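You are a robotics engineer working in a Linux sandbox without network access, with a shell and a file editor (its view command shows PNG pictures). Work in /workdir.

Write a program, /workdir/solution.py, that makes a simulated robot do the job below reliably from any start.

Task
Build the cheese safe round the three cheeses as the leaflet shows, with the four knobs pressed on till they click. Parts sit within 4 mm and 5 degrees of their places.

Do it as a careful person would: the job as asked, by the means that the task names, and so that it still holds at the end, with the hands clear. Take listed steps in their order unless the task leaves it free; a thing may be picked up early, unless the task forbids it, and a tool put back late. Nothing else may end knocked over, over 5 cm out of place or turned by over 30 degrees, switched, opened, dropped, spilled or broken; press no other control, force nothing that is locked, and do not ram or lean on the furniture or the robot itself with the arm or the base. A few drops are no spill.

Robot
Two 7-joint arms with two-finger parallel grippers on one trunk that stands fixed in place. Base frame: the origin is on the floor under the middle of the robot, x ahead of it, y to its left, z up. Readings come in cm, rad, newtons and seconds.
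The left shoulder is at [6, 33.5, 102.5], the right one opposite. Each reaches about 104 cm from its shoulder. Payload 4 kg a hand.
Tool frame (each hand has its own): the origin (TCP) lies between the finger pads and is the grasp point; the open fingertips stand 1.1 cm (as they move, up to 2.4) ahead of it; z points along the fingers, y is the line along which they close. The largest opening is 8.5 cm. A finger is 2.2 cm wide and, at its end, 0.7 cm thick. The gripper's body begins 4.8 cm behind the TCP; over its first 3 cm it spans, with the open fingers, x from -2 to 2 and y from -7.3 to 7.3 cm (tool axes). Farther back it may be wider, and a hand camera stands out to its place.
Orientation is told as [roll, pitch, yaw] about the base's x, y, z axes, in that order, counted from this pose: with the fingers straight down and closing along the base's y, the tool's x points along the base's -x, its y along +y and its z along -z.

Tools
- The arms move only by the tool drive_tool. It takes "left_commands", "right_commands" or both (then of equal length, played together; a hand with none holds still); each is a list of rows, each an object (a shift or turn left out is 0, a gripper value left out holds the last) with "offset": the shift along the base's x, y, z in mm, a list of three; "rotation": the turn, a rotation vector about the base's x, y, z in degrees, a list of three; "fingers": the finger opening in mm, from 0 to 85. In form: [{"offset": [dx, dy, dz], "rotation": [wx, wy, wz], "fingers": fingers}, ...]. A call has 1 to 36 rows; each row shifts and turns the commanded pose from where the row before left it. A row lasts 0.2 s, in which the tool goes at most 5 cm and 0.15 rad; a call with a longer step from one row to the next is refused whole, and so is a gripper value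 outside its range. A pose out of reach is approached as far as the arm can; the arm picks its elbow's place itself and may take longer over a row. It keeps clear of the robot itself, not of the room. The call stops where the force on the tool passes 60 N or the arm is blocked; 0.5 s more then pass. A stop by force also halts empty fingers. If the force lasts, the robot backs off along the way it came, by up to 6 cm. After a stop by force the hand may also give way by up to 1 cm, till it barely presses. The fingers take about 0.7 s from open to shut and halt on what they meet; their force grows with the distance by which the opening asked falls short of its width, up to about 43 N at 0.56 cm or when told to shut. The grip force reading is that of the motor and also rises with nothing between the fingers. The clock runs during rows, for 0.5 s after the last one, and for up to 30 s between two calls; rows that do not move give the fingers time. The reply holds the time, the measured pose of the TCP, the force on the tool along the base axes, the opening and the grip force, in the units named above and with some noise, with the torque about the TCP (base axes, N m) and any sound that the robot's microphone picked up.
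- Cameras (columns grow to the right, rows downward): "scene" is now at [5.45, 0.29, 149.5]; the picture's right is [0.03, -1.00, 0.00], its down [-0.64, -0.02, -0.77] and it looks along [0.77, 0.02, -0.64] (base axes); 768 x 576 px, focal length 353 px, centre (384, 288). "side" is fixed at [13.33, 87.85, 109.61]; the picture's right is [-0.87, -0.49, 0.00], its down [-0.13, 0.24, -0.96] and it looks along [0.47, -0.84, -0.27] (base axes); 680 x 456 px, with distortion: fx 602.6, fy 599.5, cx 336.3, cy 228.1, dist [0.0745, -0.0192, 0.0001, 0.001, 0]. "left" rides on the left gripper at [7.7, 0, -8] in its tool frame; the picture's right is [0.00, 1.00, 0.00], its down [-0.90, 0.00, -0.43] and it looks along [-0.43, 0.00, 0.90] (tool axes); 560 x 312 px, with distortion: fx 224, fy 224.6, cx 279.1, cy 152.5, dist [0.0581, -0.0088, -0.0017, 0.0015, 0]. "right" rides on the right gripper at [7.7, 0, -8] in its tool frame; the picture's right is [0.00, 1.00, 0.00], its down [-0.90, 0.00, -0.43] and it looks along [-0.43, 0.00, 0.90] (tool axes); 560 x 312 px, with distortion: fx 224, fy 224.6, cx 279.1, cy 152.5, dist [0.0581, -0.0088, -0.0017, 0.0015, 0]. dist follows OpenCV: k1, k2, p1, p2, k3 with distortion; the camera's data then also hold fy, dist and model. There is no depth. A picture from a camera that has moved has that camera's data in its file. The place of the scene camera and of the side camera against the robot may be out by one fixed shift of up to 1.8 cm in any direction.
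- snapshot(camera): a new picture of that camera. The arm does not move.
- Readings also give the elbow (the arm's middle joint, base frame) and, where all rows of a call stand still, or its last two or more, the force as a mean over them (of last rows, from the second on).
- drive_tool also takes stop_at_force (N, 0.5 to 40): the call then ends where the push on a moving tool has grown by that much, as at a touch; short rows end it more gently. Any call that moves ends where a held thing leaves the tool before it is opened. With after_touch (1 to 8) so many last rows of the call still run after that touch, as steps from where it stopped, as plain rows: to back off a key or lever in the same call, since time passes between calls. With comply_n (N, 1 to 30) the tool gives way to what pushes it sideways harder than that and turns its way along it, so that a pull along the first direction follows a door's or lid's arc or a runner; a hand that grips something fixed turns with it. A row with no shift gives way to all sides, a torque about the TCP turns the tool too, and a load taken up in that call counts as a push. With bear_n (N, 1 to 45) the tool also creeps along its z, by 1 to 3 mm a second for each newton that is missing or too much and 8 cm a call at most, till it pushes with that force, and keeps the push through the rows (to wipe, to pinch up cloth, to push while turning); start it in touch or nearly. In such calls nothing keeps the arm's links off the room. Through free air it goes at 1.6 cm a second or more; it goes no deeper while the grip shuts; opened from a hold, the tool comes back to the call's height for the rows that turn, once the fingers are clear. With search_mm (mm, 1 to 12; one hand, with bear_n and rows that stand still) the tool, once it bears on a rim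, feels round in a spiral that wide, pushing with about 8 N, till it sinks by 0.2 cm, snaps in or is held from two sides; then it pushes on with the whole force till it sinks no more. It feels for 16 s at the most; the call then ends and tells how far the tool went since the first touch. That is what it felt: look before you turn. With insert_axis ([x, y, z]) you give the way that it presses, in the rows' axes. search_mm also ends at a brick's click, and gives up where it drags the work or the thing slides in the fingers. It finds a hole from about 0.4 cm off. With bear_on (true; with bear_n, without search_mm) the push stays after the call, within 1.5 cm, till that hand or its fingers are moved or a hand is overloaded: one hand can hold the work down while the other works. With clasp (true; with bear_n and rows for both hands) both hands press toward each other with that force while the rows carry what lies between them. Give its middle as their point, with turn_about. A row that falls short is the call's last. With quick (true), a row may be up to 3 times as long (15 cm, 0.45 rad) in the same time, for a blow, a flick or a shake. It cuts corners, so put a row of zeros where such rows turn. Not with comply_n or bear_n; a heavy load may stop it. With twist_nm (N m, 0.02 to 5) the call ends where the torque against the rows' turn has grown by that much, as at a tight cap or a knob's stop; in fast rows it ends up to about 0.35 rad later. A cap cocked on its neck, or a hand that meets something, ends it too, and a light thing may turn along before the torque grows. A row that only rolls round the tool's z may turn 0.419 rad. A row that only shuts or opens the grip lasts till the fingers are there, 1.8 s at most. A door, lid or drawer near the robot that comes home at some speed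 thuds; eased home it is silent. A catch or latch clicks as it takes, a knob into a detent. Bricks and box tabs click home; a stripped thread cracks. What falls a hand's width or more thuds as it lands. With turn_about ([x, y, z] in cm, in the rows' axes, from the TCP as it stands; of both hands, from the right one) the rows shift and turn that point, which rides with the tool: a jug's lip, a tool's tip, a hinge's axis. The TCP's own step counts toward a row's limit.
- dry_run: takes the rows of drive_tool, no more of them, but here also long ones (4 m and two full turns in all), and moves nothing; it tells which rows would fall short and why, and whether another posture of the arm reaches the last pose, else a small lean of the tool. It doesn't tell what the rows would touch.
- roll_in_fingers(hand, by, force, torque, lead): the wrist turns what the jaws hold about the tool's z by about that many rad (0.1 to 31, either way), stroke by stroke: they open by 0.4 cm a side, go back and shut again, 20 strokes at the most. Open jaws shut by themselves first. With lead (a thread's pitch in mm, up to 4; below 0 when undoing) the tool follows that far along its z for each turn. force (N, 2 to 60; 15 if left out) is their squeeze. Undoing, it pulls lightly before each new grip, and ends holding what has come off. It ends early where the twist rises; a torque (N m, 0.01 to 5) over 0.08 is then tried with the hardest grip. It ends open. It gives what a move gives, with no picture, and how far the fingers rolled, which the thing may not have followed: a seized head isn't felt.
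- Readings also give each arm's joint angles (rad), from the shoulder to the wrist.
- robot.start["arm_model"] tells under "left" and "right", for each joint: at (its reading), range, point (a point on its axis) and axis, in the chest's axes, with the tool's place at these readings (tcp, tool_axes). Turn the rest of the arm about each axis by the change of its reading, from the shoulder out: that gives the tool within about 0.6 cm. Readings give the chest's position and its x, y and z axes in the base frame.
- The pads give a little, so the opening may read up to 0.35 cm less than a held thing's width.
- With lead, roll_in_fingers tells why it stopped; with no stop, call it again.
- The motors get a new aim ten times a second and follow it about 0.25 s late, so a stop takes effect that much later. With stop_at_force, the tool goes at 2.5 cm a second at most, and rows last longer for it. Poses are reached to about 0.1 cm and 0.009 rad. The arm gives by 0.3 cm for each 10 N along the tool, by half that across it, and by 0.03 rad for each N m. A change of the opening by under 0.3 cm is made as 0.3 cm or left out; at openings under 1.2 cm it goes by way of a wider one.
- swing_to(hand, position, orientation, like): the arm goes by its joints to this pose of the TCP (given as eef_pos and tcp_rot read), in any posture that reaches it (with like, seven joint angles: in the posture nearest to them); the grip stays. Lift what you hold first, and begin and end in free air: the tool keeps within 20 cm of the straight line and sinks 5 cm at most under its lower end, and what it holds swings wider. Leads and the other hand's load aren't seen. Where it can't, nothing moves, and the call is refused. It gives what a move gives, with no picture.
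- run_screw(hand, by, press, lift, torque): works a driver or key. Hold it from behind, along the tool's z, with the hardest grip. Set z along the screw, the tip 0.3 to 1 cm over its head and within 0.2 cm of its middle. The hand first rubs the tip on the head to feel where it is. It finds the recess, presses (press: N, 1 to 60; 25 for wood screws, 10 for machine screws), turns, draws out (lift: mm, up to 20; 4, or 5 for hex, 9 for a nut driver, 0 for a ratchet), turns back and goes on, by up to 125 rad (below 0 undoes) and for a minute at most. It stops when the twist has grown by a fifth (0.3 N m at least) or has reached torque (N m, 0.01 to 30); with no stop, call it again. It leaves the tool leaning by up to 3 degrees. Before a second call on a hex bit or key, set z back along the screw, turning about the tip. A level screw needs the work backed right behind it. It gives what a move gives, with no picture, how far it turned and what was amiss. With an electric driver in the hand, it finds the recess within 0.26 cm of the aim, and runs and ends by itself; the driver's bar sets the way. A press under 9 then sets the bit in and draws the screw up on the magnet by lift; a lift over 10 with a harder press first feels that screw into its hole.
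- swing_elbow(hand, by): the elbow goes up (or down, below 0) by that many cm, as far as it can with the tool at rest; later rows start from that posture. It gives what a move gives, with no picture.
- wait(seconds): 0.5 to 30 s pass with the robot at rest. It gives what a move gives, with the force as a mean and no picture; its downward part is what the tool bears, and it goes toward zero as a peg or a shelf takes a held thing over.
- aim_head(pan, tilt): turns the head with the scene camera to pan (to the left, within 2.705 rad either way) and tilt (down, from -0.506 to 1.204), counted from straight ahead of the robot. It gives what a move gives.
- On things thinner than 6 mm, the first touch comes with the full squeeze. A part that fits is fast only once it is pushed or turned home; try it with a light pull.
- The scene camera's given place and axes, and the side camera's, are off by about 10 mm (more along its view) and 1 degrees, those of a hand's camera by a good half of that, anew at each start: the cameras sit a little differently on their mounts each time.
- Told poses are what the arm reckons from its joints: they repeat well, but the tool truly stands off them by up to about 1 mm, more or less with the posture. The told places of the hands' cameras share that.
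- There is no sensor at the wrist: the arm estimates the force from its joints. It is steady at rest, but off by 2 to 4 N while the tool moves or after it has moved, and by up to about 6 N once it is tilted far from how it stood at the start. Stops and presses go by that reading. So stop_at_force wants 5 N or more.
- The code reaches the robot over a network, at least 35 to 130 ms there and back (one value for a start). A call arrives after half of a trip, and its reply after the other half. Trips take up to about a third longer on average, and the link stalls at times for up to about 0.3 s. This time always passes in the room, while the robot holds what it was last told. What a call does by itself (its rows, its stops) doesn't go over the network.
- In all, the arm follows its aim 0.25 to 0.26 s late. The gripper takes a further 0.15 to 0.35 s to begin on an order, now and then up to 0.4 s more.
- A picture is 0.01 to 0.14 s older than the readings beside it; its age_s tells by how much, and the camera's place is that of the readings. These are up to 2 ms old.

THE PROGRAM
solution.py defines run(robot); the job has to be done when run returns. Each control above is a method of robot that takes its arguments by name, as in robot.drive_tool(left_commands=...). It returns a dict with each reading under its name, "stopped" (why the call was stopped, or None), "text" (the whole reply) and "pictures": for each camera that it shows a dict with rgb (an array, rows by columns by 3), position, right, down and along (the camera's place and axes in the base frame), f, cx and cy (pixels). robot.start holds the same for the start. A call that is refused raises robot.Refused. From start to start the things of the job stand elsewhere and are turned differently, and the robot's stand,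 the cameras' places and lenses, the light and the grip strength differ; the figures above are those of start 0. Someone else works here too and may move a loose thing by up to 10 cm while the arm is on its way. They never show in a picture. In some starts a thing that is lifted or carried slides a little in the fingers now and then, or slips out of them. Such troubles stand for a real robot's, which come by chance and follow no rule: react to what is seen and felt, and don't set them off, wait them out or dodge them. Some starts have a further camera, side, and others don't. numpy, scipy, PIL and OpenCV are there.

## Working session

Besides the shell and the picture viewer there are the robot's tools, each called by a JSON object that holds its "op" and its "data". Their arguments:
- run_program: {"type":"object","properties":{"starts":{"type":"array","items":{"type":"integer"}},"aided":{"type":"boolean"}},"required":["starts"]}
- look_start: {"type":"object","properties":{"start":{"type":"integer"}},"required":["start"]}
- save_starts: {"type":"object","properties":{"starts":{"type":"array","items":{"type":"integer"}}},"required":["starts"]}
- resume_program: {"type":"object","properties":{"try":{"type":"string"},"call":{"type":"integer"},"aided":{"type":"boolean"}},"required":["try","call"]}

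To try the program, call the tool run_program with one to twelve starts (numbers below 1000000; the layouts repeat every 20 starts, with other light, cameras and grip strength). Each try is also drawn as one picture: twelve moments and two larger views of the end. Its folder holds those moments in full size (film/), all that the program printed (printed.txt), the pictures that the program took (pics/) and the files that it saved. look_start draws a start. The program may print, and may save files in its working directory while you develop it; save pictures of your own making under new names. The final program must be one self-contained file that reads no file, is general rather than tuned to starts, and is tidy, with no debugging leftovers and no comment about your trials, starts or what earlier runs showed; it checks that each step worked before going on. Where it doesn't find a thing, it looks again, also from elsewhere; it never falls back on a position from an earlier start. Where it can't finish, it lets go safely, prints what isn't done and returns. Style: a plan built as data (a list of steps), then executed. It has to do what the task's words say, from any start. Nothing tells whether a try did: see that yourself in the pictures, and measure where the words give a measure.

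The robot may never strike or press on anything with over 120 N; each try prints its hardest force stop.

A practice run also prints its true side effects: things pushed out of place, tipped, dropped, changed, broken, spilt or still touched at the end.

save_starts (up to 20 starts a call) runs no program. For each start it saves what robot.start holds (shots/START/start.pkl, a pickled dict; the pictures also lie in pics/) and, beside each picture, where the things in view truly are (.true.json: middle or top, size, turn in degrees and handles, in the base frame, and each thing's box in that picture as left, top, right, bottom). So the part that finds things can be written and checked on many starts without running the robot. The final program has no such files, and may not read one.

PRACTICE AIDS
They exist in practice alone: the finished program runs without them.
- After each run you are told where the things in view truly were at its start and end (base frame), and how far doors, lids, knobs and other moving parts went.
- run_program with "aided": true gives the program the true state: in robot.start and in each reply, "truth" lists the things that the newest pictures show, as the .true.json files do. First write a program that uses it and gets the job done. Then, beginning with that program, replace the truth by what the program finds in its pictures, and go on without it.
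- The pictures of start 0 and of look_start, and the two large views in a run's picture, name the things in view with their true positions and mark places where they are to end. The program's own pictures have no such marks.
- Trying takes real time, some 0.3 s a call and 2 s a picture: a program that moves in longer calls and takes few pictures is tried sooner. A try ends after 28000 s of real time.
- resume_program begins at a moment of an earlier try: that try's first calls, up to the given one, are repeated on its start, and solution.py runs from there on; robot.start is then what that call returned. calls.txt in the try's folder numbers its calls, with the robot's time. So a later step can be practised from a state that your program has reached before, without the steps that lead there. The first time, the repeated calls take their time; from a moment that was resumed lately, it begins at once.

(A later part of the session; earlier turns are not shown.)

```bash
cd /workdir; cat dev/src/d_vision.py dev/src/e_arm.py
```

```text
# ---------------------------------------------------------------- seeing

EDGE_ERROR = 0.5    # pixels
FAINT_EDGE = 0.02   # change per pixel, as a share of the brightness
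BEARINGS = 12       # the edge directions that the search tells apart

# The bounds of log(red / green), log(green / blue) and log(brightness / that of the wood in view).
COLOURS = {"dark": ((-9, -9, -9), (9, 9, -0.7)),
           "oak": ((0.2, 0.33, -0.6), (0.45, 0.7, 0.3)),
           "walnut": ((0.19, 0.13, -2.6), (1.0, 0.9, -0.38)),
           "beech": ((0.08, 0.22, -0.7), (0.28, 0.55, 0.45)),
           "ivory": ((0.0, 0.04, 0.15), (0.13, 0.26, 1.0)),
           "green": ((-1.5, -0.1, -2.5), (-0.15, 1.5, 0.1)),
           "brass": ((0.0, 0.75, -1.3), (0.6, 9, 0.4)),
           "white": ((0.0, 0.0, 0.12), (0.12, 0.13, 1.0)),
           "cream": ((-0.03, 0.14, -0.03), (0.14, 0.42, 0.9)),
           "yellow": ((0.0, 0.55, -0.2), (0.36, 1.4, 0.7)),
           "wax": ((0.8, -9, -9), (9, 0.5, 0.0))}


def sample(image, pixels, outside=0):
    return cv2.remap(image, pixels.astype(np.float32), None, cv2.INTER_LINEAR, borderValue=(outside,) * 3)


def tones_of(image):
    """Each pixel in the terms of COLOURS."""
    smooth = cv2.GaussianBlur(image, (0, 0), 0.6) + 4
    red, green, blue = np.log(smooth).transpose(2, 0, 1)
    tones = np.dstack([red - green, green - blue, np.log(smooth.mean(2))])
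    wood = (tones[..., 0] > 0.08) & (tones[..., 1] > 0.28) & (tones[..., 2] > np.percentile(tones[..., 2], 30))
    tones[..., 2] -= min(np.median(tones[..., 2][wood]) if wood.any() else 5.0, 5.2)
    return tones


def edginess_of(image):
    """For each direction and pixel, how clearly an edge runs there, from 0 to 1."""
    smooth = cv2.GaussianBlur(image, (0, 0), 0.7)
    faint = 1.5 * FAINT_EDGE * (np.linalg.norm(cv2.blur(smooth, (5, 5)), axis=2) + 60)
    dx, dy = (cv2.Sobel(smooth, -1, k, 1 - k, scale=1 / 8) for k in (1, 0))
    xx, xy, yy = (cv2.GaussianBlur((a * b).sum(2), (0, 0), 0.8) for a, b in ((dx, dx), (dx, dy), (dy, dy)))
    angles = np.arange(BEARINGS, dtype=np.float32)[:, None, None] * 2 * np.pi / BEARINGS
    return np.maximum((xx - yy) * np.cos(angles) + 2 * xy * np.sin(angles), 0) / (xx + yy + faint ** 2)


class View:
    """One picture and its camera. `blockers` are the (shape, pose) pairs that may hide things.

    Without a calibrated mount the view is rough: things may seem to stand higher or lower than they do.
    """

    def __init__(self, picture, mount=None, fingers=()):
        self.image = picture["rgb"].astype(np.float32)
        self.size = np.array(self.image.shape[1::-1])
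        self.told = shift(*picture["position"])
        self.told[:3, :3] = np.array([picture["right"], picture["down"], picture["along"]]).T
        self.rough = mount is None
        self.camera = self.told if self.rough else self.told @ mount
        self.focal = np.array([picture["f"], picture.get("fy", picture["f"])])
        self.centre = np.array([picture["cx"], picture["cy"]])
        self.distortion = picture.get("dist", np.zeros(5))
        self.fingers = self.blockers = list(fingers)
        self.tones, self.edginess = tones_of(self.image), edginess_of(self.image)

    @property
    def eye(self):
        return self.camera[:3, 3]

    def among(self, blockers):
        """The same view, with more things in it that may hide a shape."""
        view = copy.copy(self)
        view.blockers = self.blockers + list(blockers)
        return view

    def from_hand(self):
        """The same view in the frame of the tool that carries the camera."""
        view, (fingers, tool) = copy.copy(self), self.fingers[0]
        view.camera = inverse(tool) @ self.camera
        view.fingers = view.blockers = [(fingers, np.eye(4))]
        return view

    def project(self, points, camera=None):
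        camera = self.camera if camera is None else camera
        local = (points - camera[:3, 3]) @ camera[:3, :3]
        depth = np.maximum(local[..., 2], 1e-3)
        x, y = local[..., 0] / depth, local[..., 1] / depth
        k1, k2, p1, p2, _ = self.distortion
        r2 = np.minimum(x * x + y * y, 3.0)
        swell = 1 + r2 * (k1 + k2 * r2)
        return np.stack([x * swell + 2 * p1 * x * y + p2 * (r2 + 2 * x * x),
                         y * swell + 2 * p2 * x * y + p1 * (r2 + 2 * y * y)], -1) * self.focal + self.centre

    def unhidden(self, shape, pose, points):
        """Which of a shape's own points neither it nor anything else hides."""
        clear = ~shape.hides(apply(inverse(pose), self.eye), points, -0.02)
        for other, place in self.blockers:
            local = inverse(place)
            clear &= ~other.hides(apply(local, self.eye), apply(local @ pose, points), 0.12)
        return clear

    def edges(self, shape, pose):
        """The visible edge points of a shape, their pixels and the normals there."""
        points, directions = shape.edges(apply(inverse(pose), self.eye))
        pixels = self.project(apply(pose, points))
        run = self.project(apply(pose, points + 0.05 * directions)) - pixels
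        keep = self.unhidden(shape, pose, points) & ((pixels > 3) & (pixels < self.size - 4)).all(1)
        return points[keep], pixels[keep], unit(run[keep]) @ np.array([[0, 1.0], [-1, 0]])

    def likeness(self, colour, points):
        """How well the picture has this colour at these points, from 0 to 1."""
        tones = sample(self.tones, self.project(points), outside=99)
        low, high = COLOURS[colour]
        beyond = (tones - np.clip(tones, low, high)) / (0.05, 0.07, 0.15)
        likeness = np.exp(-0.5 * (beyond ** 2).sum(-1))
        for shape, pose in self.fingers:
            alike, local = likeness > 0.05, inverse(pose)
            likeness[alike] *= ~shape.hides(apply(local, self.eye), apply(local, points[alike]), 0)
        return likeness


class Marks:
    """Where the edges of a shape were found in a view, within `reach` pixels of a pose."""

    def __init__(self, view, shape, pose, reach):
        self.view = view
        self.points, pixels, self.normals = view.edges(shape, pose)
        self.tried = len(pixels)
        offsets, found = self.trace(pixels, reach) if self.tried else (np.zeros(0), np.zeros(0, bool))
        self.places = ((pixels * self.normals).sum(1) + offsets)[found]
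        self.points, self.normals = self.points[found], self.normals[found]

    def trace(self, pixels, reach):
        steps = np.arange(-reach - 1.5, reach + 1.6, 0.5)
        across = pixels[:, None] + steps[:, None] * self.normals[:, None]
        sideways = self.normals[:, None, ::-1] * (1, -1)
        colours = sum(sample(self.view.image, across + k * sideways) for k in (-1, 0, 1)) / 3
        slope = np.linalg.norm(colours[:, 4:] - colours[:, :-4], axis=2) / 2
        before, here, after = slope[:, :-2], slope[:, 1:-1], slope[:, 2:]
        steps = steps[3:-3]
        peaks = np.where((here >= before) & (here > after), here, 0)
        best = (peaks * np.exp(-(steps / reach) ** 2)).argmax(1)
        before, here, after, peak = (a[np.arange(len(best)), best] for a in (before, here, after, peaks))
        between = 0.25 * (before - after) / np.minimum(before - 2 * here + after, -1e-6)
        brightness = np.linalg.norm(colours, axis=2).mean(1) + 60
        return steps[best] + np.clip(between, -0.5, 0.5), peak > FAINT_EDGE * brightness

    def errors(self, pose, camera=None):
        pixels = self.view.project(apply(pose, self.points), camera)
        return ((pixels * self.normals).sum(1) - self.places) / EDGE_ERROR


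@dataclass
class Sighting:
    pose: np.ndarray
    support: float      # the share of the expected edges that were found


def best(sightings):
    return max(sightings, key=lambda seen: seen.support)


def fit(views, shape, pose, spread, pivot=None, reaches=(4, 3, 2, 2)):
    """Moves a shape onto the edges in the views, by about `spread` in the pivot's frame."""
    pivot = pose if pivot is None else pivot
    local = inverse(pivot) @ pose
    total = np.zeros(6)
    for reach in reaches:
        marks = [Marks(view, shape, pivot @ nudge(total) @ local, reach) for view in views]
        errors = lambda six: np.concatenate([m.errors(pivot @ nudge(six) @ local) for m in marks])
        if sum(len(m.places) for m in marks) < 8:
            return Sighting(pose, 0.0)
        total = solve(errors, spread, start=total)
    support = np.exp(-errors(total) ** 2 / 4).sum() / sum(m.tried for m in marks)
    return Sighting(pivot @ nudge(total) @ local, support)


def best_fit(views, shape, poses, spread, pivot=None):
    """Fits from each pose, then from beside the best so far, which may have caught on the wrong edges."""
    seen = best(fit(views, shape, pose, spread, pivot) for pose in poses)
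    for axis, sign in itertools.product((5, 0, 1, 2), (0.6, -0.6)):
        if spread[axis] > 0.15:
            about = seen.pose if pivot is None else pivot
            beside = about @ nudge(sign * np.eye(6)[axis] * spread) @ inverse(about) @ seen.pose
            other = fit(views, shape, beside, spread, pivot)
            seen = other if other.support > seen.support + 0.01 else seen
    return seen


def colour_match(view, shape, pose):
    def share(colour, points, present):
        likeness = view.likeness(colour, apply(pose, points)[None]).mean()
        return likeness if present else 1 - 0.5 * likeness

    telltales = [0.5 + 0.5 * share(*patch) for patch in shape.telltales if view.unhidden(shape, pose, patch[1]).all()]
    return np.prod([share(*patch) for patch in shape.patches]) ** (1 / len(shape.patches)) * np.prod(telltales)


def in_frame(view, shape, pose):
    """The share of a shape's edges that lies inside the picture."""
    pixels = view.project(apply(pose, shape.edges(apply(inverse(pose), view.eye))[0]))
    return ((pixels > 3) & (pixels < view.size - 4)).all(1).mean()


def search(view, shape, centre, radius, attitudes, count):
    """The likeliest rough poses of a shape that rests in one of the attitudes near the centre."""
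    distance = np.linalg.norm(view.eye - centre)
    step = 1.5 * distance / view.focal[0]
    inner = int(radius / step)
    rim = int(max(np.linalg.norm(points, axis=1).max() for _, points, _ in shape.patches) / step) + 1
    ticks = np.arange(-inner - rim, inner + rim + 1) * step
    grid = np.dstack(np.meshgrid(ticks, ticks, 0, indexing="ij")) + centre

    @cache
    def plan(colour, height):
        return view.likeness(colour, grid + (0, 0, height))

    span, found = 2 * inner + 1, []
    for attitude in attitudes:
        colours = 1
        for colour, points, present in shape.patches:
            share = 0
            for x, y, z in apply(attitude, points):
                i, j = rim + round(x / step), rim + round(y / step)
                share += plan(colour, round(z, 1))[i:i + span, j:j + span] / len(points)
            colours *= np.maximum(share if present else 1 - 0.5 * share, 0) ** (1 / len(shape.patches))
        likely = colours > max(0.5, 0.7 * colours.max())
        places, colours = grid[rim:-rim, rim:-rim][likely], colours[likely]
        tiles = np.round((places - centre)[:, :2] / (0.25 * distance)) @ (1, 1000)
        for tile in np.unique(tiles):
            here = places[tiles == tile]
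            scores = edge_match(view, shape, attitude, here) * colours[tiles == tile]
            found += [(scores[k], shift(*here[k]) @ attitude) for k in peaks(scores, here, count)]
    poses = []
    for score, pose in sorted(found, key=lambda entry: -entry[0]):
        if score > 0.1 and all(apart(pose, p) > 1 or np.trace(pose.T[:3, :3] @ p[:3, :3]) < 2.99 for p in poses):
            poses.append(pose)
            if len(poses) == count:
                break
    return poses


def edge_match(view, shape, attitude, places):
    """How well a shape's edges lie on the picture's, at each of some places near each other."""
    points, _, normals = view.edges(shape, shift(*places.mean(0)) @ attitude)
    if len(points) < 8:
        return np.zeros(len(places))
    some = slice(None, None, len(points) // 70 + 1)
    pixels = view.project(places[:, None] + apply(attitude, points[some]))
    column, row = np.clip(pixels.round().astype(int), 0, view.size - 1).transpose(2, 0, 1)
    bearing = np.round(np.arctan2(normals[some, 1], normals[some, 0]) / np.pi * BEARINGS).astype(int) % BEARINGS
    return view.edginess[bearing, row, column].mean(1)


def peaks(scores, places, count):
    scores = scores.copy()
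    while count and scores.max() > 0:
        best = scores.argmax()
        scores[np.linalg.norm(places - places[best], axis=1) < 1] = 0
        count -= 1
        yield best


def overlaps(shape, pose, others):
    """Whether a shape would stand in the place of one of the other (shape, pose) pairs."""
    points = apply(pose, np.concatenate([points for _, points, present in shape.patches if present]))
    return any(other.holds(apply(inverse(place), points), 0.35) for other, place in others)


def judge(view, kind, pose):
    """Fits a part that stands about there, and scores it by its edges and colours."""
    shape = kind.shape
    seen = fit([view], shape, pose, kind.doubt, shift(*apply(pose, shape.patches[0][1]).mean(0)), (3, 2, 2))
    seen.support *= np.sqrt(colour_match(view, shape, seen.pose)) * min(1, in_frame(view, shape, seen.pose) / 0.85)
    return seen


def detect(view, kind, centre, radius, count=1, guesses=(), attitudes=None):
    """Searches, fits and ranks: the best distinct sightings of a kind of part."""
    attitudes = attitudes or kind.attitudes()
    poses = [*guesses, *search(view, kind.shape, np.asarray(centre, float), radius, attitudes, 8 * count + 12)]
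    distinct = []
    for seen in sorted((judge(view, kind, pose) for pose in poses), key=lambda s: -s.support):
        if len(distinct) < count and not overlaps(kind.shape, seen.pose, [(kind.shape, s.pose) for s in distinct]):
            beside = [at_level(kind.handle(seen.pose), centre[2]) @ shift(*way)
                      for way in np.r_[circle(0.3, count=4), circle(0.7, count=4)]]
            distinct.append(best([seen] + [judge(view, kind, pose) for pose in beside]))
    return distinct


def calibrate(views, shape, poses):
    """How a hand's camera truly sits on its mount, and the pose of the level shape that the views show."""
    marks = [Marks(view, shape, pose, 2) for view, pose in zip(views, poses)]
    guess = shift(*np.mean([pose[:2, 3] for pose in poses], 0), TABLE) @ turn(z=yaw_of(poses[0]))

    def errors(x):
        return np.concatenate([m.errors(shift(*x[12 + 3 * k:15 + 3 * k]) @ guess @ nudge(x[6:12]),
                                        m.view.told @ nudge(x[:6])) for k, m in enumerate(marks)])

    spread = np.array([0.6, 0.6, 1.2] + [0.7] * 3 + [2, 2, 0.05, 0, 0, 3] + [0.025] * (3 * len(views)))
    x = solve(errors, spread, start=solve(lambda x: errors(x) / 30, spread * 30), rounds=8)
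    return nudge(x[:6]), guess @ nudge(x[6:12]), abs(x[12:]).max()


# ---------------------------------------------------------------- moving

DOWN = turn(x=180)          # fingers down, with the hand's camera on the far side
TOLD_ZERO = turn(y=180)     # the tool's axes where its orientation reads zero
HOME_JOINTS = [0, 0.3, 0, 1.5, 0, 1.35, 0]
WIDE = 8.5
LEG = 9                     # rows between two looks at the elbow


class Trouble(Exception):
    """Something did not work, and may be tried again."""


def hand_pose(position, heading=0.0, lean=0.0):
    """Fingers down, the camera toward the heading, and the camera's side raised by the lean."""
    return shift(*position) @ turn(z=heading) @ turn(y=-lean) @ DOWN


def heading_of(pose):
    return yaw_of(pose @ DOWN)


class Link:
    """The robot and its newest readings."""

    def __init__(self, robot):
        self.robot, self.readings = robot, robot.start
        self.clicks = 0

    def call(self, tool, **arguments):
        try:
            self.readings = getattr(self.robot, tool)(**arguments)
        except self.robot.Refused as refusal:
            raise Trouble(f"{tool} was refused: {refusal}")
        self.clicks += any(sound in str(self.readings.get("heard")) for sound in ("snap", "click"))
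        return self.readings

    def picture(self, camera):
        self.call("wait", seconds=0.5)
        return self.robot.snapshot(camera=camera)["pictures"][camera]


class Arm:
    def __init__(self, link, side):
        self.link, self.side = link, side
        self.outward = 1 if side == "left" else -1
        self.mount = None       # how its camera truly sits, once that is measured
        self.grip = None        # the opening and the force with which the fingers took what they hold
        model = link.robot.start["arm_model"][side]
        shoulder, elbow, wrist = np.array(model["point"])[[1, 3, 5]]
        self.shoulder = shoulder + link.readings["chest position"]
        self.upper, self.fore = np.linalg.norm(elbow - shoulder), np.linalg.norm(wrist - elbow)
        self.tool_length = np.linalg.norm(model["tcp"] - wrist)
        self.home = hand_pose(self.shoulder + (32, 8.5 * self.outward, 5.5))

    def reading(self, name):
        return self.link.readings[f"{self.side}_{name}"]

    @property
    def pose(self):
        pose = shift(*self.reading("eef_pos"))
        pose[:3, :3] = Rotation.from_euler("xyz", self.reading("tcp_rot")).as_matrix()
        return pose @ TOLD_ZERO

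    def posture(self, pose):
        """The wrist and the elbow at its highest, counted from the shoulder, with the tool at this pose."""
        wrist = pose[:3, 3] - self.tool_length * pose[:3, 2] - self.shoulder
        span = np.linalg.norm(wrist)
        to_elbow = min(self.upper, (span ** 2 + self.upper ** 2 - self.fore ** 2) / (2 * span))
        upward = unit(np.cross(wrist, np.cross((0, 0, 1), wrist)))
        return wrist, to_elbow * unit(wrist) + np.sqrt(self.upper ** 2 - to_elbow ** 2) * upward

    def slack(self, pose):
        """How far inside the arm's limits a pose lies, in about cm; below 0 it is out of reach."""
        wrist, elbow = self.posture(pose)
        span = np.linalg.norm(wrist)
        stretch = min(self.upper + self.fore - 1.3 - span, span - 26.5)
        if stretch < 0:
            return stretch
        bend = np.degrees(np.arccos(np.clip(unit(wrist - elbow) @ pose[:3, 2], -1, 1)))
        twist = heading_of(pose) - np.degrees(np.arctan2(wrist[1], wrist[0]))
        return min(stretch, (114 - bend) / 4, (bend - 10) / 4, (155 - abs(twist)) / 8, (170 - abs(heading_of(pose))) / 8)

    def sticks_out(self, pose):
        """How far the wrist stands out to the side, where a wall may be, beyond both the tool and a safe span."""
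        wrist = self.posture(pose)[0]
        return self.outward * wrist[1] - max(20, self.outward * (pose[1, 3] - self.shoulder[1]) + 1)

    def within_reach(self, pose):
        """The pose, drawn level toward the middle of the arm's range as far as it has to be."""
        way = (pose[:3, 3] - self.shoulder) * (1, 1, 0)
        inward = -unit(way) * np.sign(np.linalg.norm(way) - 45)
        tries = [shift(*inward * 0.5 * k) @ pose for k in range(50)]
        return next((p for p in tries if self.slack(p) >= 0), pose)

    def drive(self, rows, **options):
        """Runs the rows, and tells why they were stopped, if they were."""
        for first in range(0, len(rows), 36):
            reply = self.link.call("drive_tool", **{f"{self.side}_commands": rows[first:first + 36]}, **options)
            self.check_grip()
            if reply["stopped"]:
                return reply["stopped"]
        return None

    def check_grip(self):
        """A light grip's force is noisy, so only several low readings count as a loss."""
        if not self.grip:
            return
        width, force = self.grip
        for _ in range(4):
            if self.reading("width") > width - 0.3 and self.reading("grip_force") > 0.25 * force:
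                return
            self.link.call("wait", seconds=0.5)
        self.grip = None
        raise Trouble(f"the {self.side} hand lost its part")

    def rows(self, start, goal, pace):
        """A straight line on which the camera never swings round past the robot's side."""
        swing = heading_of(goal) - heading_of(start)
        tilt = rotation_vector(turn(z=-swing) @ goal @ inverse(start))
        way = goal[:3, 3] - start[:3, 3]
        count = int(max(np.linalg.norm(way) / pace, (abs(swing) + np.linalg.norm(tilt)) / min(8, 5 * pace))) + 1
        turns = [turn(z=swing * k / count) @ turn(*tilt * k / count) for k in range(count + 1)]
        return [{"offset": list(10 * way / count), "rotation": list(rotation_vector(b @ a.T))}
                for a, b in zip(turns, turns[1:])]

    def follow(self, goals, pace=4.0, **options):
        path = [self.pose, *goals]
        return self.drive([row for a, b in zip(path, path[1:]) for row in self.rows(a, b, pace)], **options)

    def go(self, goal, pace=4.0):
        """A straight move through free air. A stop for a part that is in fact still held doesn't end it."""
        for _ in range(10):
            rows = self.rows(self.pose, goal, pace)
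            stopped = self.drive(rows[:LEG])
            if stopped and "held thing" not in stopped:
                break
            if pace > 2:
                self.raise_elbow()
            if not stopped and len(rows) <= LEG:
                break
        miss = np.linalg.norm((goal - self.pose)[:3, 3])
        if stopped or miss > 1.2:
            raise Trouble(f"the {self.side} arm fell {miss:.1f} cm short ({stopped or 'out of reach'})")

    def raise_elbow(self):
        """Left to itself, the elbow drifts out to the side, where a wall may be."""
        off = self.posture(self.pose)[1] + self.shoulder - self.reading("elbow")
        if np.linalg.norm(off) > 10 and off[2] > 1:
            self.link.call("swing_elbow", hand=self.side, by=float(off[2]))

    def rise(self, height):
        """Straight up to the height, from whatever pose."""
        way = height - self.pose[2, 3]
        if way > 0:
            count = int(way / 3) + 1
            self.drive([{"offset": [0, 0, 10 * way / count]}] * count)

    def travel(self, goal, height):
        """Up to the height, across and down."""
        start = self.pose
        if apart(start, goal) > 1.5 or abs(heading_of(goal) - heading_of(start)) > 8:
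            if start[2, 3] < height - 0.3:
                self.go(self.within_reach(at_level(start, height)))
            if goal[2, 3] < height - 0.3:
                self.go(self.within_reach(at_level(goal, height)))
        self.go(goal)

    def settle(self, goal, point, tolerance=0.035):
        """Works off what friction in the joints leaves, till a point of the tool's is over its place."""
        for attempt in range(7):
            error = apply(goal, point) - apply(self.pose, point)
            tilt = rotation_vector(goal @ inverse(self.pose))
            if np.linalg.norm(error[:2]) < tolerance * (1 + attempt / 6) and np.linalg.norm(tilt) < 0.6:
                return
            tilt *= np.linalg.norm(tilt) > 0.3 and attempt < 3 or np.linalg.norm(tilt) >= 0.6
            error -= np.cross(np.radians(tilt), self.pose[:3, :3] @ point)
            self.drive([{"offset": list(10 * (0.9 if attempt == 0 else 0.6) * error), "rotation": list(0.8 * tilt)}])

    def feel(self, goals, force=8.0, pace=0.15):
        """Creeps through the goals, and tells whether something stopped the tool."""
        return bool(self.follow(goals, pace, stop_at_force=force))

    def fingers(self, opening):
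        self.grip = None
        self.drive([{"fingers": 10 * float(np.clip(opening, 0, WIDE))}])

    def squeeze(self, opening):
        """Closes to the opening, and tells the mean force of the grip."""
        self.fingers(opening)
        return np.mean([self.link.call("wait", seconds=0.5)[f"{self.side}_grip_force"] for _ in range(3)])

    def take(self, width):
        """Shuts the fingers on something of this width, and tells whether it is there."""
        force = self.squeeze(0)
        if abs(self.reading("width") - width) < 0.35:
            self.grip = self.reading("width"), force
        return bool(self.grip)

    def take_softly(self, width, enough):
        """Closes a hair farther each time till the pads press hard enough; jaws that stall would bite."""
        opening = width - 0.075
        for attempt in range(20):
            force = self.squeeze(opening)
            if force > enough * (1 - 0.02 * attempt):
                self.grip = self.reading("width"), force
                break
            self.fingers(width + 0.7)
            opening -= 0.01 if force > 0.25 else 0.02
        return bool(self.grip)

    def swing_home(self):
        self.link.call("swing_to", hand=self.side, position=list(self.home[:3, 3]), like=HOME_JOINTS,
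                       orientation=list(Rotation.from_matrix((self.home @ TOLD_ZERO)[:3, :3]).as_euler("xyz")))

    def looking_at(self, point, heading, lean, distance):
        """The pose that shows a point in the middle of the picture, under the fingertips."""
        pose = hand_pose(point, heading, lean)
        return self.within_reach(pose @ shift(*-(np.array([7.7, 0, -8]) + distance * unit(np.array([-0.33, 0, 1])))))

    def view(self):
        picture = self.link.picture(self.side)
        self.check_grip()
        return View(picture, self.mount, [(finger_shape(self.reading("width")), self.pose)])
```

```bash
cd /workdir; sed -n 1,330p dev/src/f_job.py
```

```text
# ---------------------------------------------------------------- keeping track of things

CLEAR = TABLE + 17.5        # nothing of the job stands higher
SEEN = 0.42                 # the least support that counts as a sighting of a part
SAFE_SEEN = 0.55            # and of the safe, which many straight edges resemble


def aligned(pose, like, period):
    """Of the poses that look the same, the one turned most nearly like another."""
    off = yaw_of(pose) - yaw_of(like)
    return pose @ turn(z=(wrap(off, period) if period else 0) - off)


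@dataclass(eq=False)
class Part:
    kind: Kind
    pose: np.ndarray        # in the base frame while it is loose, in the floor's once it is built in
    ground: float = TRAY    # the height of what it stands on while it is loose
    barred: tuple = ()      # headings at which the fingers met something beside it
    unsure: bool = False    # whether it may be lying otherwise than its kind says


class Workplace:
    """The arms, and what their cameras have shown of the safe and the parts."""

    def __init__(self, robot):
        self.link = Link(robot)
        self.arms = {side: Arm(self.link, side) for side in ("left", "right")}
        self.floor = None
        self.loose = []
        self.built = {}         # by the name of the seat
        self.knob_fell = False
        self.rounds = 0         # of looking, so that each is from other sides than the last

    def bodies(self, without=()):
        """The (shape, pose) pairs of all known parts but the floor."""
        return ([(p.kind.shape, p.pose) for p in self.loose if p not in without] +
                [(p.kind.shape, self.floor @ p.pose) for p in self.built.values() if p not in without])

    def missing(self, kind):
        return kind.count - sum(p.kind.name == kind.name for p in [*self.loose, *self.built.values()])

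    def is_free(self, tool, opening, margin, without=()):
        """Whether the hand can be there without meeting a part or the trays."""
        points = apply(tool, hand_points(opening))
        return points[:, 2].min() > TRAY and not any(
            shape.holds(apply(inverse(pose), points), margin)
            for shape, pose in self.bodies(without) if apart(pose, tool) < 30)

    def use(self, side):
        """Sends the other arm home, out of the way."""
        for arm in self.arms.values():
            if arm.side != side and apart(arm.pose, arm.home) > 2:
                arm.travel(arm.home, CLEAR + 5)
        return self.arms.get(side)

    # ---- in one view

    def see_part(self, view, part):
        """A close search for a part, round where it is thought to be."""
        guess = at_level(part.kind.handle(part.pose), part.ground)
        attitudes = [turn(z=yaw_of(guess))] if part.kind.fallen else None
        found = detect(view, part.kind, guess[:3, 3], 1.8, 1, [guess], attitudes)
        return [Sighting(aligned(seen.pose, guess, part.kind.period), seen.support)
                for seen in found if seen.support > SEEN]

    def recognise(self, view, kind, centre, radius):
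        """Sightings of parts of a kind near the centre, other than the known ones."""
        view = view.among(self.bodies())
        return [seen for rough in detect(view, kind, (*centre[:2], TRAY), radius, kind.count) if rough.support > 0.3
                for seen in self.see_part(view, Part(kind, rough.pose))]

    def see_safe(self, view, radius=0.0):
        """Brings the floor's pose up to date from a view, and returns the sighting if there is one."""
        frame = [p for p in self.built.values() if p.kind in (POST, ROOF)]
        shape = Assembly([(FLOOR.shape, np.eye(4))] + [(p.kind.shape, p.pose) for p in frame])
        view = view.among(self.bodies(frame))
        starts = [self.floor]
        for height in (0, -1.3, 1.3) if view.rough else (0,) if radius else ():
            starts += search(view, shape, self.floor[:3, 3] + (0, 0, height), radius,
                             FLOOR.attitudes(yaw_of(self.floor)), 5)
        seen = best_fit([view], shape, starts, [0.4, 0.4, 0.8 if view.rough else 0.03, 0, 0, 1.5])
        if seen.support > (SEEN if view.rough else SAFE_SEEN):
            self.floor = at_level(seen.pose, TABLE)
            return seen
        return None

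    def hints(self, kinds):
        """Where the head's camera sees parts of these kinds, the likeliest first."""
        view = View(self.link.picture("scene"))
        found = [seen for kind in kinds
                 for seen in detect(view, kind, (60, 0, TABLE if kind is FLOOR else TRAY), 60, kind.count + 1)]
        return [seen.pose for seen in sorted(found, key=lambda s: -s.support) if seen.support > 0.3]

    def room_in_front(self):
        """How far the head's camera sees bare table in front of the floor."""
        self.use(None)
        view = View(self.link.picture("scene"))
        found = detect(view, FLOOR, self.floor[:3, 3], 5)
        if not found:
            raise Trouble("the head's camera does not show the floor")
        ways = np.arange(1.5, 25, 0.5)
        strips = np.dstack(np.meshgrid(-9.5 - ways, np.linspace(-10, 10, 11), 0, indexing="ij"))
        tones = sample(view.tones, view.project(apply(aligned(found[0].pose, self.floor, FLOOR.period), strips)))
        warmth, light = tones[..., :2].sum(2), tones[..., 2] - np.median(tones[:4, :, 2])
        other = (warmth < 0.12) | (light < -0.6) | (warmth < np.median(warmth[:4]) - 0.14) & (light < -0.15)
        return min(ways[other.any(1)], default=ways[-1])

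    # ---- from several sides

    def views_of(self, arm, point, distance, lowest=CLEAR + 2):
        """Views of a point from above, from several sides in turn."""
        self.rounds += 1
        for heading in np.array([-75, 0, 70]) + 15 * np.sin(2.0 * self.rounds):
            pose = arm.looking_at(point, heading * arm.outward, 10, distance)
            pose = at_level(pose, max(pose[2, 3], lowest if self.is_free(pose, WIDE, 2) else CLEAR + 2))
            if arm.slack(pose) >= 0:
                arm.travel(pose, CLEAR + 3)
                yield arm.view()

    def lookouts(self, arm, places):
        """Views of the places from high up, then of the rest of the table."""
        sweep = [shift(x, arm.outward * y, TABLE) for y in (5, 35) for x in (42, 62)]
        visited = []
        for place in list(places) + sweep:
            if all(apart(place, other) > 12 for other in visited):
                visited.append(place)
                for view in self.views_of(arm, (*place[:2, 3], TRAY + 3), 31):
                    yield view, place

    def find_floor(self):
        self.use(None)
        for view, place in self.lookouts(self.arms["right"], self.hints([FLOOR]) if self.floor is None else [self.floor]):
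            known, self.floor = self.floor, shift(*place[:3, 3]) if self.floor is None else self.floor
            if self.see_safe(view, 20):
                return
            self.floor = known
        raise Trouble("the floor was not found")

    def calibrate_camera(self, side):
        arm = self.use(side)
        views, poses = [], []
        for heading, lean in ((-100, 0), (-50, 20), (0, 0), (10, 30), (60, -10), (110, 10)):
            middle = apply(self.floor, (0, 0, FLOOR_HEIGHT))
            arm.travel(arm.looking_at(middle, -heading * arm.outward, lean, 23), CLEAR + 1)
            view = arm.view()
            seen = self.see_safe(view, 12)
            if not seen:
                continue
            if apart(shift(*middle), self.floor) > 3:
                views, poses = [], []
            views.append(view)
            poses.append(fit([view], FLOOR.shape, seen.pose, [1, 1, 1, 1, 1, 2]).pose)
        if len(views) < 4:
            raise Trouble("the floor was not seen from enough sides")
        mount, floor, unexplained = calibrate(views, FLOOR.shape, poses)
        if unexplained > 0.15:
            raise Trouble("the views of the floor disagree")
        arm.mount, self.floor = mount, at_level(floor, TABLE)

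    def agreement(self, views, kind, pose):
        """How well the two best views bear out a sighting; 0 unless both do."""
        guess = at_level(kind.handle(pose), TRAY)
        again = [judge(view.among(self.bodies()), kind, guess) for view in views]
        supports = sorted(seen.support for seen in again if apart(kind.handle(seen.pose), guess) < 0.9)[-2:]
        return sum(supports) if len(supports) == 2 and supports[0] > SEEN else 0

    def take_stock(self, side, places=()):
        """Finds all loose parts of one hand's afresh."""
        self.use(None)
        self.loose = [p for p in self.loose if p.kind.hand != side]
        kinds = [kind for kind in PARTS if kind.hand == side and self.missing(kind)]
        hints = [pose for pose in self.hints(kinds) if apart(pose, self.floor) > 14]
        near = [pose[:3, 3] for pose in hints if apart(pose, hints[0]) < 28]
        middle = [shift(*(np.min(near, 0) + np.max(near, 0)) / 2)] if near else []
        views, poses = [], {kind.name: [] for kind in kinds}
        for view, place in self.lookouts(self.arms[side], [*places, *middle, *hints]):
            views.append(view)
            for kind in filter(self.missing, kinds):
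                poses[kind.name] += [seen.pose for seen in self.recognise(view, kind, place[:3, 3], 24)]
                ranked = [Sighting(pose, self.agreement(views[-3:], kind, pose)) for pose in poses[kind.name]]
                for seen in sorted(ranked, key=lambda s: -s.support):
                    if seen.support and self.missing(kind) and not overlaps(kind.shape, seen.pose, self.bodies()):
                        self.loose.append(Part(kind, seen.pose, unsure=kind is KNOB and self.knob_fell))
            if not any(self.missing(kind) for kind in kinds):
                return
        raise Trouble("not found: " + ", ".join(kind.name for kind in kinds if self.missing(kind)))

    def survey(self, knob):
        """Finds out from close by which way up a knob has come to rest. One that isn't there is forgotten."""
        arm, place = self.use(KNOB.hand), shift(*knob.pose[:2, 3], knob.ground)
        arm.fingers(WIDE)
        views = [view.among(self.bodies([knob])) for view in self.views_of(arm, apply(place, (0, 0, 1)), 17, TRAY)]
        likeliest = SEEN
        self.loose.remove(knob)
        for kind in (UPTURNED_KNOB, LYING_KNOB, KNOB):
            seen = best_fit(views, kind.shape, [place @ a for a in kind.attitudes()], kind.doubt * (1, 1, 2, 1, 1, 2))
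            if seen.support + 0.03 * (kind is KNOB) > likeliest:
                likeliest, knob = seen.support, Part(kind, seen.pose, knob.ground)
        if likeliest > SEEN:
            self.loose.append(knob)


# ---------------------------------------------------------------- building

TIP_UP = 72     # a fallen knob that is turned so far settles on its next face


@dataclass
class Grasp:
    name: str               # of the seat that the part is taken for
    part: Part
    grip: np.ndarray        # the tool in the part's frame
    seat: np.ndarray        # where the part is to go, in the floor's frame
    pitch: float = 0.0      # how far the hand leans off a thin part's plane to reach it
    cost: float = 0.0
    in_hand: np.ndarray = None  # the part in the tool's frame, once it is held
    as_taken: np.ndarray = None

    @property
    def kind(self):
        return self.part.kind

    @property
    def tool(self):
        """The tool as it takes the part, which it draws upright."""
        return self.kind.handle(self.part.pose) @ turn(y=self.pitch) @ shift(z=-self.kind.hold) @ self.grip

    def seen_in(self, views):
        """The held part's pose in the tool's frame, as the views show it; it may have slid or swung."""
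        kind, turns = self.kind, self.kind.period > 0
        pads = shift(z=pad_reach(kind.width) - kind.bite)
        down = -views[-1].fingers[0][1][2, :3]
        drops = (0,) if kind.soft else np.arange(0, kind.reach_over - 0.3, 0.35)
        slid = [shift(*drop * down) @ shift(way) @ self.as_taken for drop in drops for way in (0, 0.4, -0.4, 0.8, -0.8)]
        swung = [pads @ turn(y=angle) @ inverse(pads) @ self.in_hand for angle in kind.swings]
        spread = [0.2, 0.04, 0 if kind.soft else 0.12, 0.3, 1.0 * turns, 0.3 * turns]
        views = [view.from_hand() for view in views]
        still, *others = [fit(views, kind.shape, pose, spread, pads) for pose in [self.in_hand] + slid + swung]
        seen = best(others) if best(others).support > still.support + 0.05 else still
        return seen.pose if seen.support > 0.3 else self.in_hand

    def has_moved_to(self, in_hand):
        return np.linalg.norm((in_hand - self.in_hand)[:3, 3]) > 0.35


class Job(Workplace):
    def __init__(self, robot):
        super().__init__(robot)
        self.held = None        # a grasp
        self.vacant = {}        # by kind: where the last part of it stood
        self.clicks_before = 0  # as the newest part came to the safe

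    def get_ready(self):
        for arm in sorted(self.arms.values(), key=lambda arm: -arm.outward * arm.pose[1, 3]):
            arm.rise(arm.home[2, 3] - 3)
            arm.fingers(WIDE)
            arm.swing_home()
        self.link.call("aim_head", pan=0.0, tilt=0.95)

    # ---- bringing the floor within reach

    def is_handy(self, floor, most_lean):
        """Whether the arms reach every seat on a floor that stands there."""
        def reaches(kind, seat, grip):
            low, arm = floor @ seat @ grip, self.arms[kind.hand]
            return min(arm.slack(low), arm.slack(at_level(low, CLEAR - 1.5 + grip[2, 3]))) >= 1

        return all(any(reaches(kind, seat, kind.grip(heading, lean))
                       for lean in LEANS if lean <= most_lean for heading in kind.headings)
                   for kind, seat in SEATS.values())

    def draw_floor_near(self):
        """Slides the bare floor toward the robot as long as the arms can't work over it and there is room."""
        for _ in range(4):
            if self.built or self.is_handy(self.floor, 20):
                return
            ways = np.arange(0, self.room_in_front() - 2, 0.5)
            if len(ways) < 3:
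                return
            self.pull_floor(next((way for way in ways if self.is_handy(self.floor @ shift(-way), 15)), ways[-1]))

    def pull_floor(self, way):
        """Pulls with two fingertips behind the floor, if it is still there, and looks where it has got to."""
        arm, start = self.arms["right"], self.floor
        tips = [start @ hand_pose((11.3, 0, 1.3), 0, lean) @ shift(z=-pad_reach(WIDE)) for lean in range(15, 50, 5)]
        behind = next((pose for pose in tips if arm.slack(shift(z=4) @ pose) > 0), tips[-1])
        arm.fingers(WIDE)
        arm.travel(shift(z=4) @ behind, CLEAR)
        if not arm.feel([behind], 12, 0.5):
            arm.feel([start @ shift(-way - 0.9) @ inverse(start) @ behind], 25, 0.5)
        arm.go(start @ shift(0.6, 0, 4) @ inverse(start) @ arm.pose)
        self.floor = start @ shift(-way)
        arm.travel(arm.looking_at(self.floor[:3, 3], 0, 10, 28), CLEAR)
        if not self.see_safe(arm.view(), 12):
            self.find_floor()

    # ---- taking a part

    def carry_height(self, grip):
        """The least height of the tool at which a part clears all others."""
        tallest = max([TABLE + 15] + [pose[2, 3] + shape.height for shape, pose in self.bodies()])
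        return tallest + 0.8 + grip[2, 3]

    def reach(self, grasp, leaving):
        """The arm's slack on the way down to where a grasp leaves its part."""
        arm = self.arms[grasp.kind.hand]
        return min(arm.slack(leaving), arm.slack(at_level(leaving, max(leaving[2, 3], self.carry_height(grasp.grip)))))

    def destinations(self, part, name):
        """Where a part may be left, and at what cost. A fallen one is tipped up in a vacant place, or just moved there."""
        if not part.kind.fallen:
            return [(SEATS[name][1] @ turn(z=way), 0) for way in part.kind.ways]
        spot = inverse(self.floor) @ at_level(self.vacant[KNOB], TRAY)
        return [(spot @ turn(z=way) @ shift(z=1.1 + tip / 300) @ turn(y=-tip) @ shift(z=-part.kind.hold), 0 if tip else 30)
                for way in part.kind.ways for tip in (TIP_UP, 0)]

    def grasps(self, part, name):
        """The ways of taking a part that the arm reaches at both ends, without the hand meeting anything."""
        kind, arm = part.kind, self.arms[part.kind.hand]
        options = []
        for heading, lean, pitch, (seat, cost) in itertools.product(kind.headings, kind.leans, kind.pitches,
                                                                    self.destinations(part, name)):
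            grasp = Grasp(name, part, kind.grip(heading, lean), seat, pitch)
            taking, leaving = grasp.tool, self.floor @ seat @ grasp.grip
            slack = min(arm.slack(taking), arm.slack(shift(z=max(kind.stands, 3)) @ taking), self.reach(grasp, leaving))
            if slack >= 0:
                grasp.cost = (cost + abs(lean) / 5 + abs(pitch) + 2 * max(0, 2 - slack)
                              + abs(heading_of(leaving) - heading_of(taking)) / 400
```

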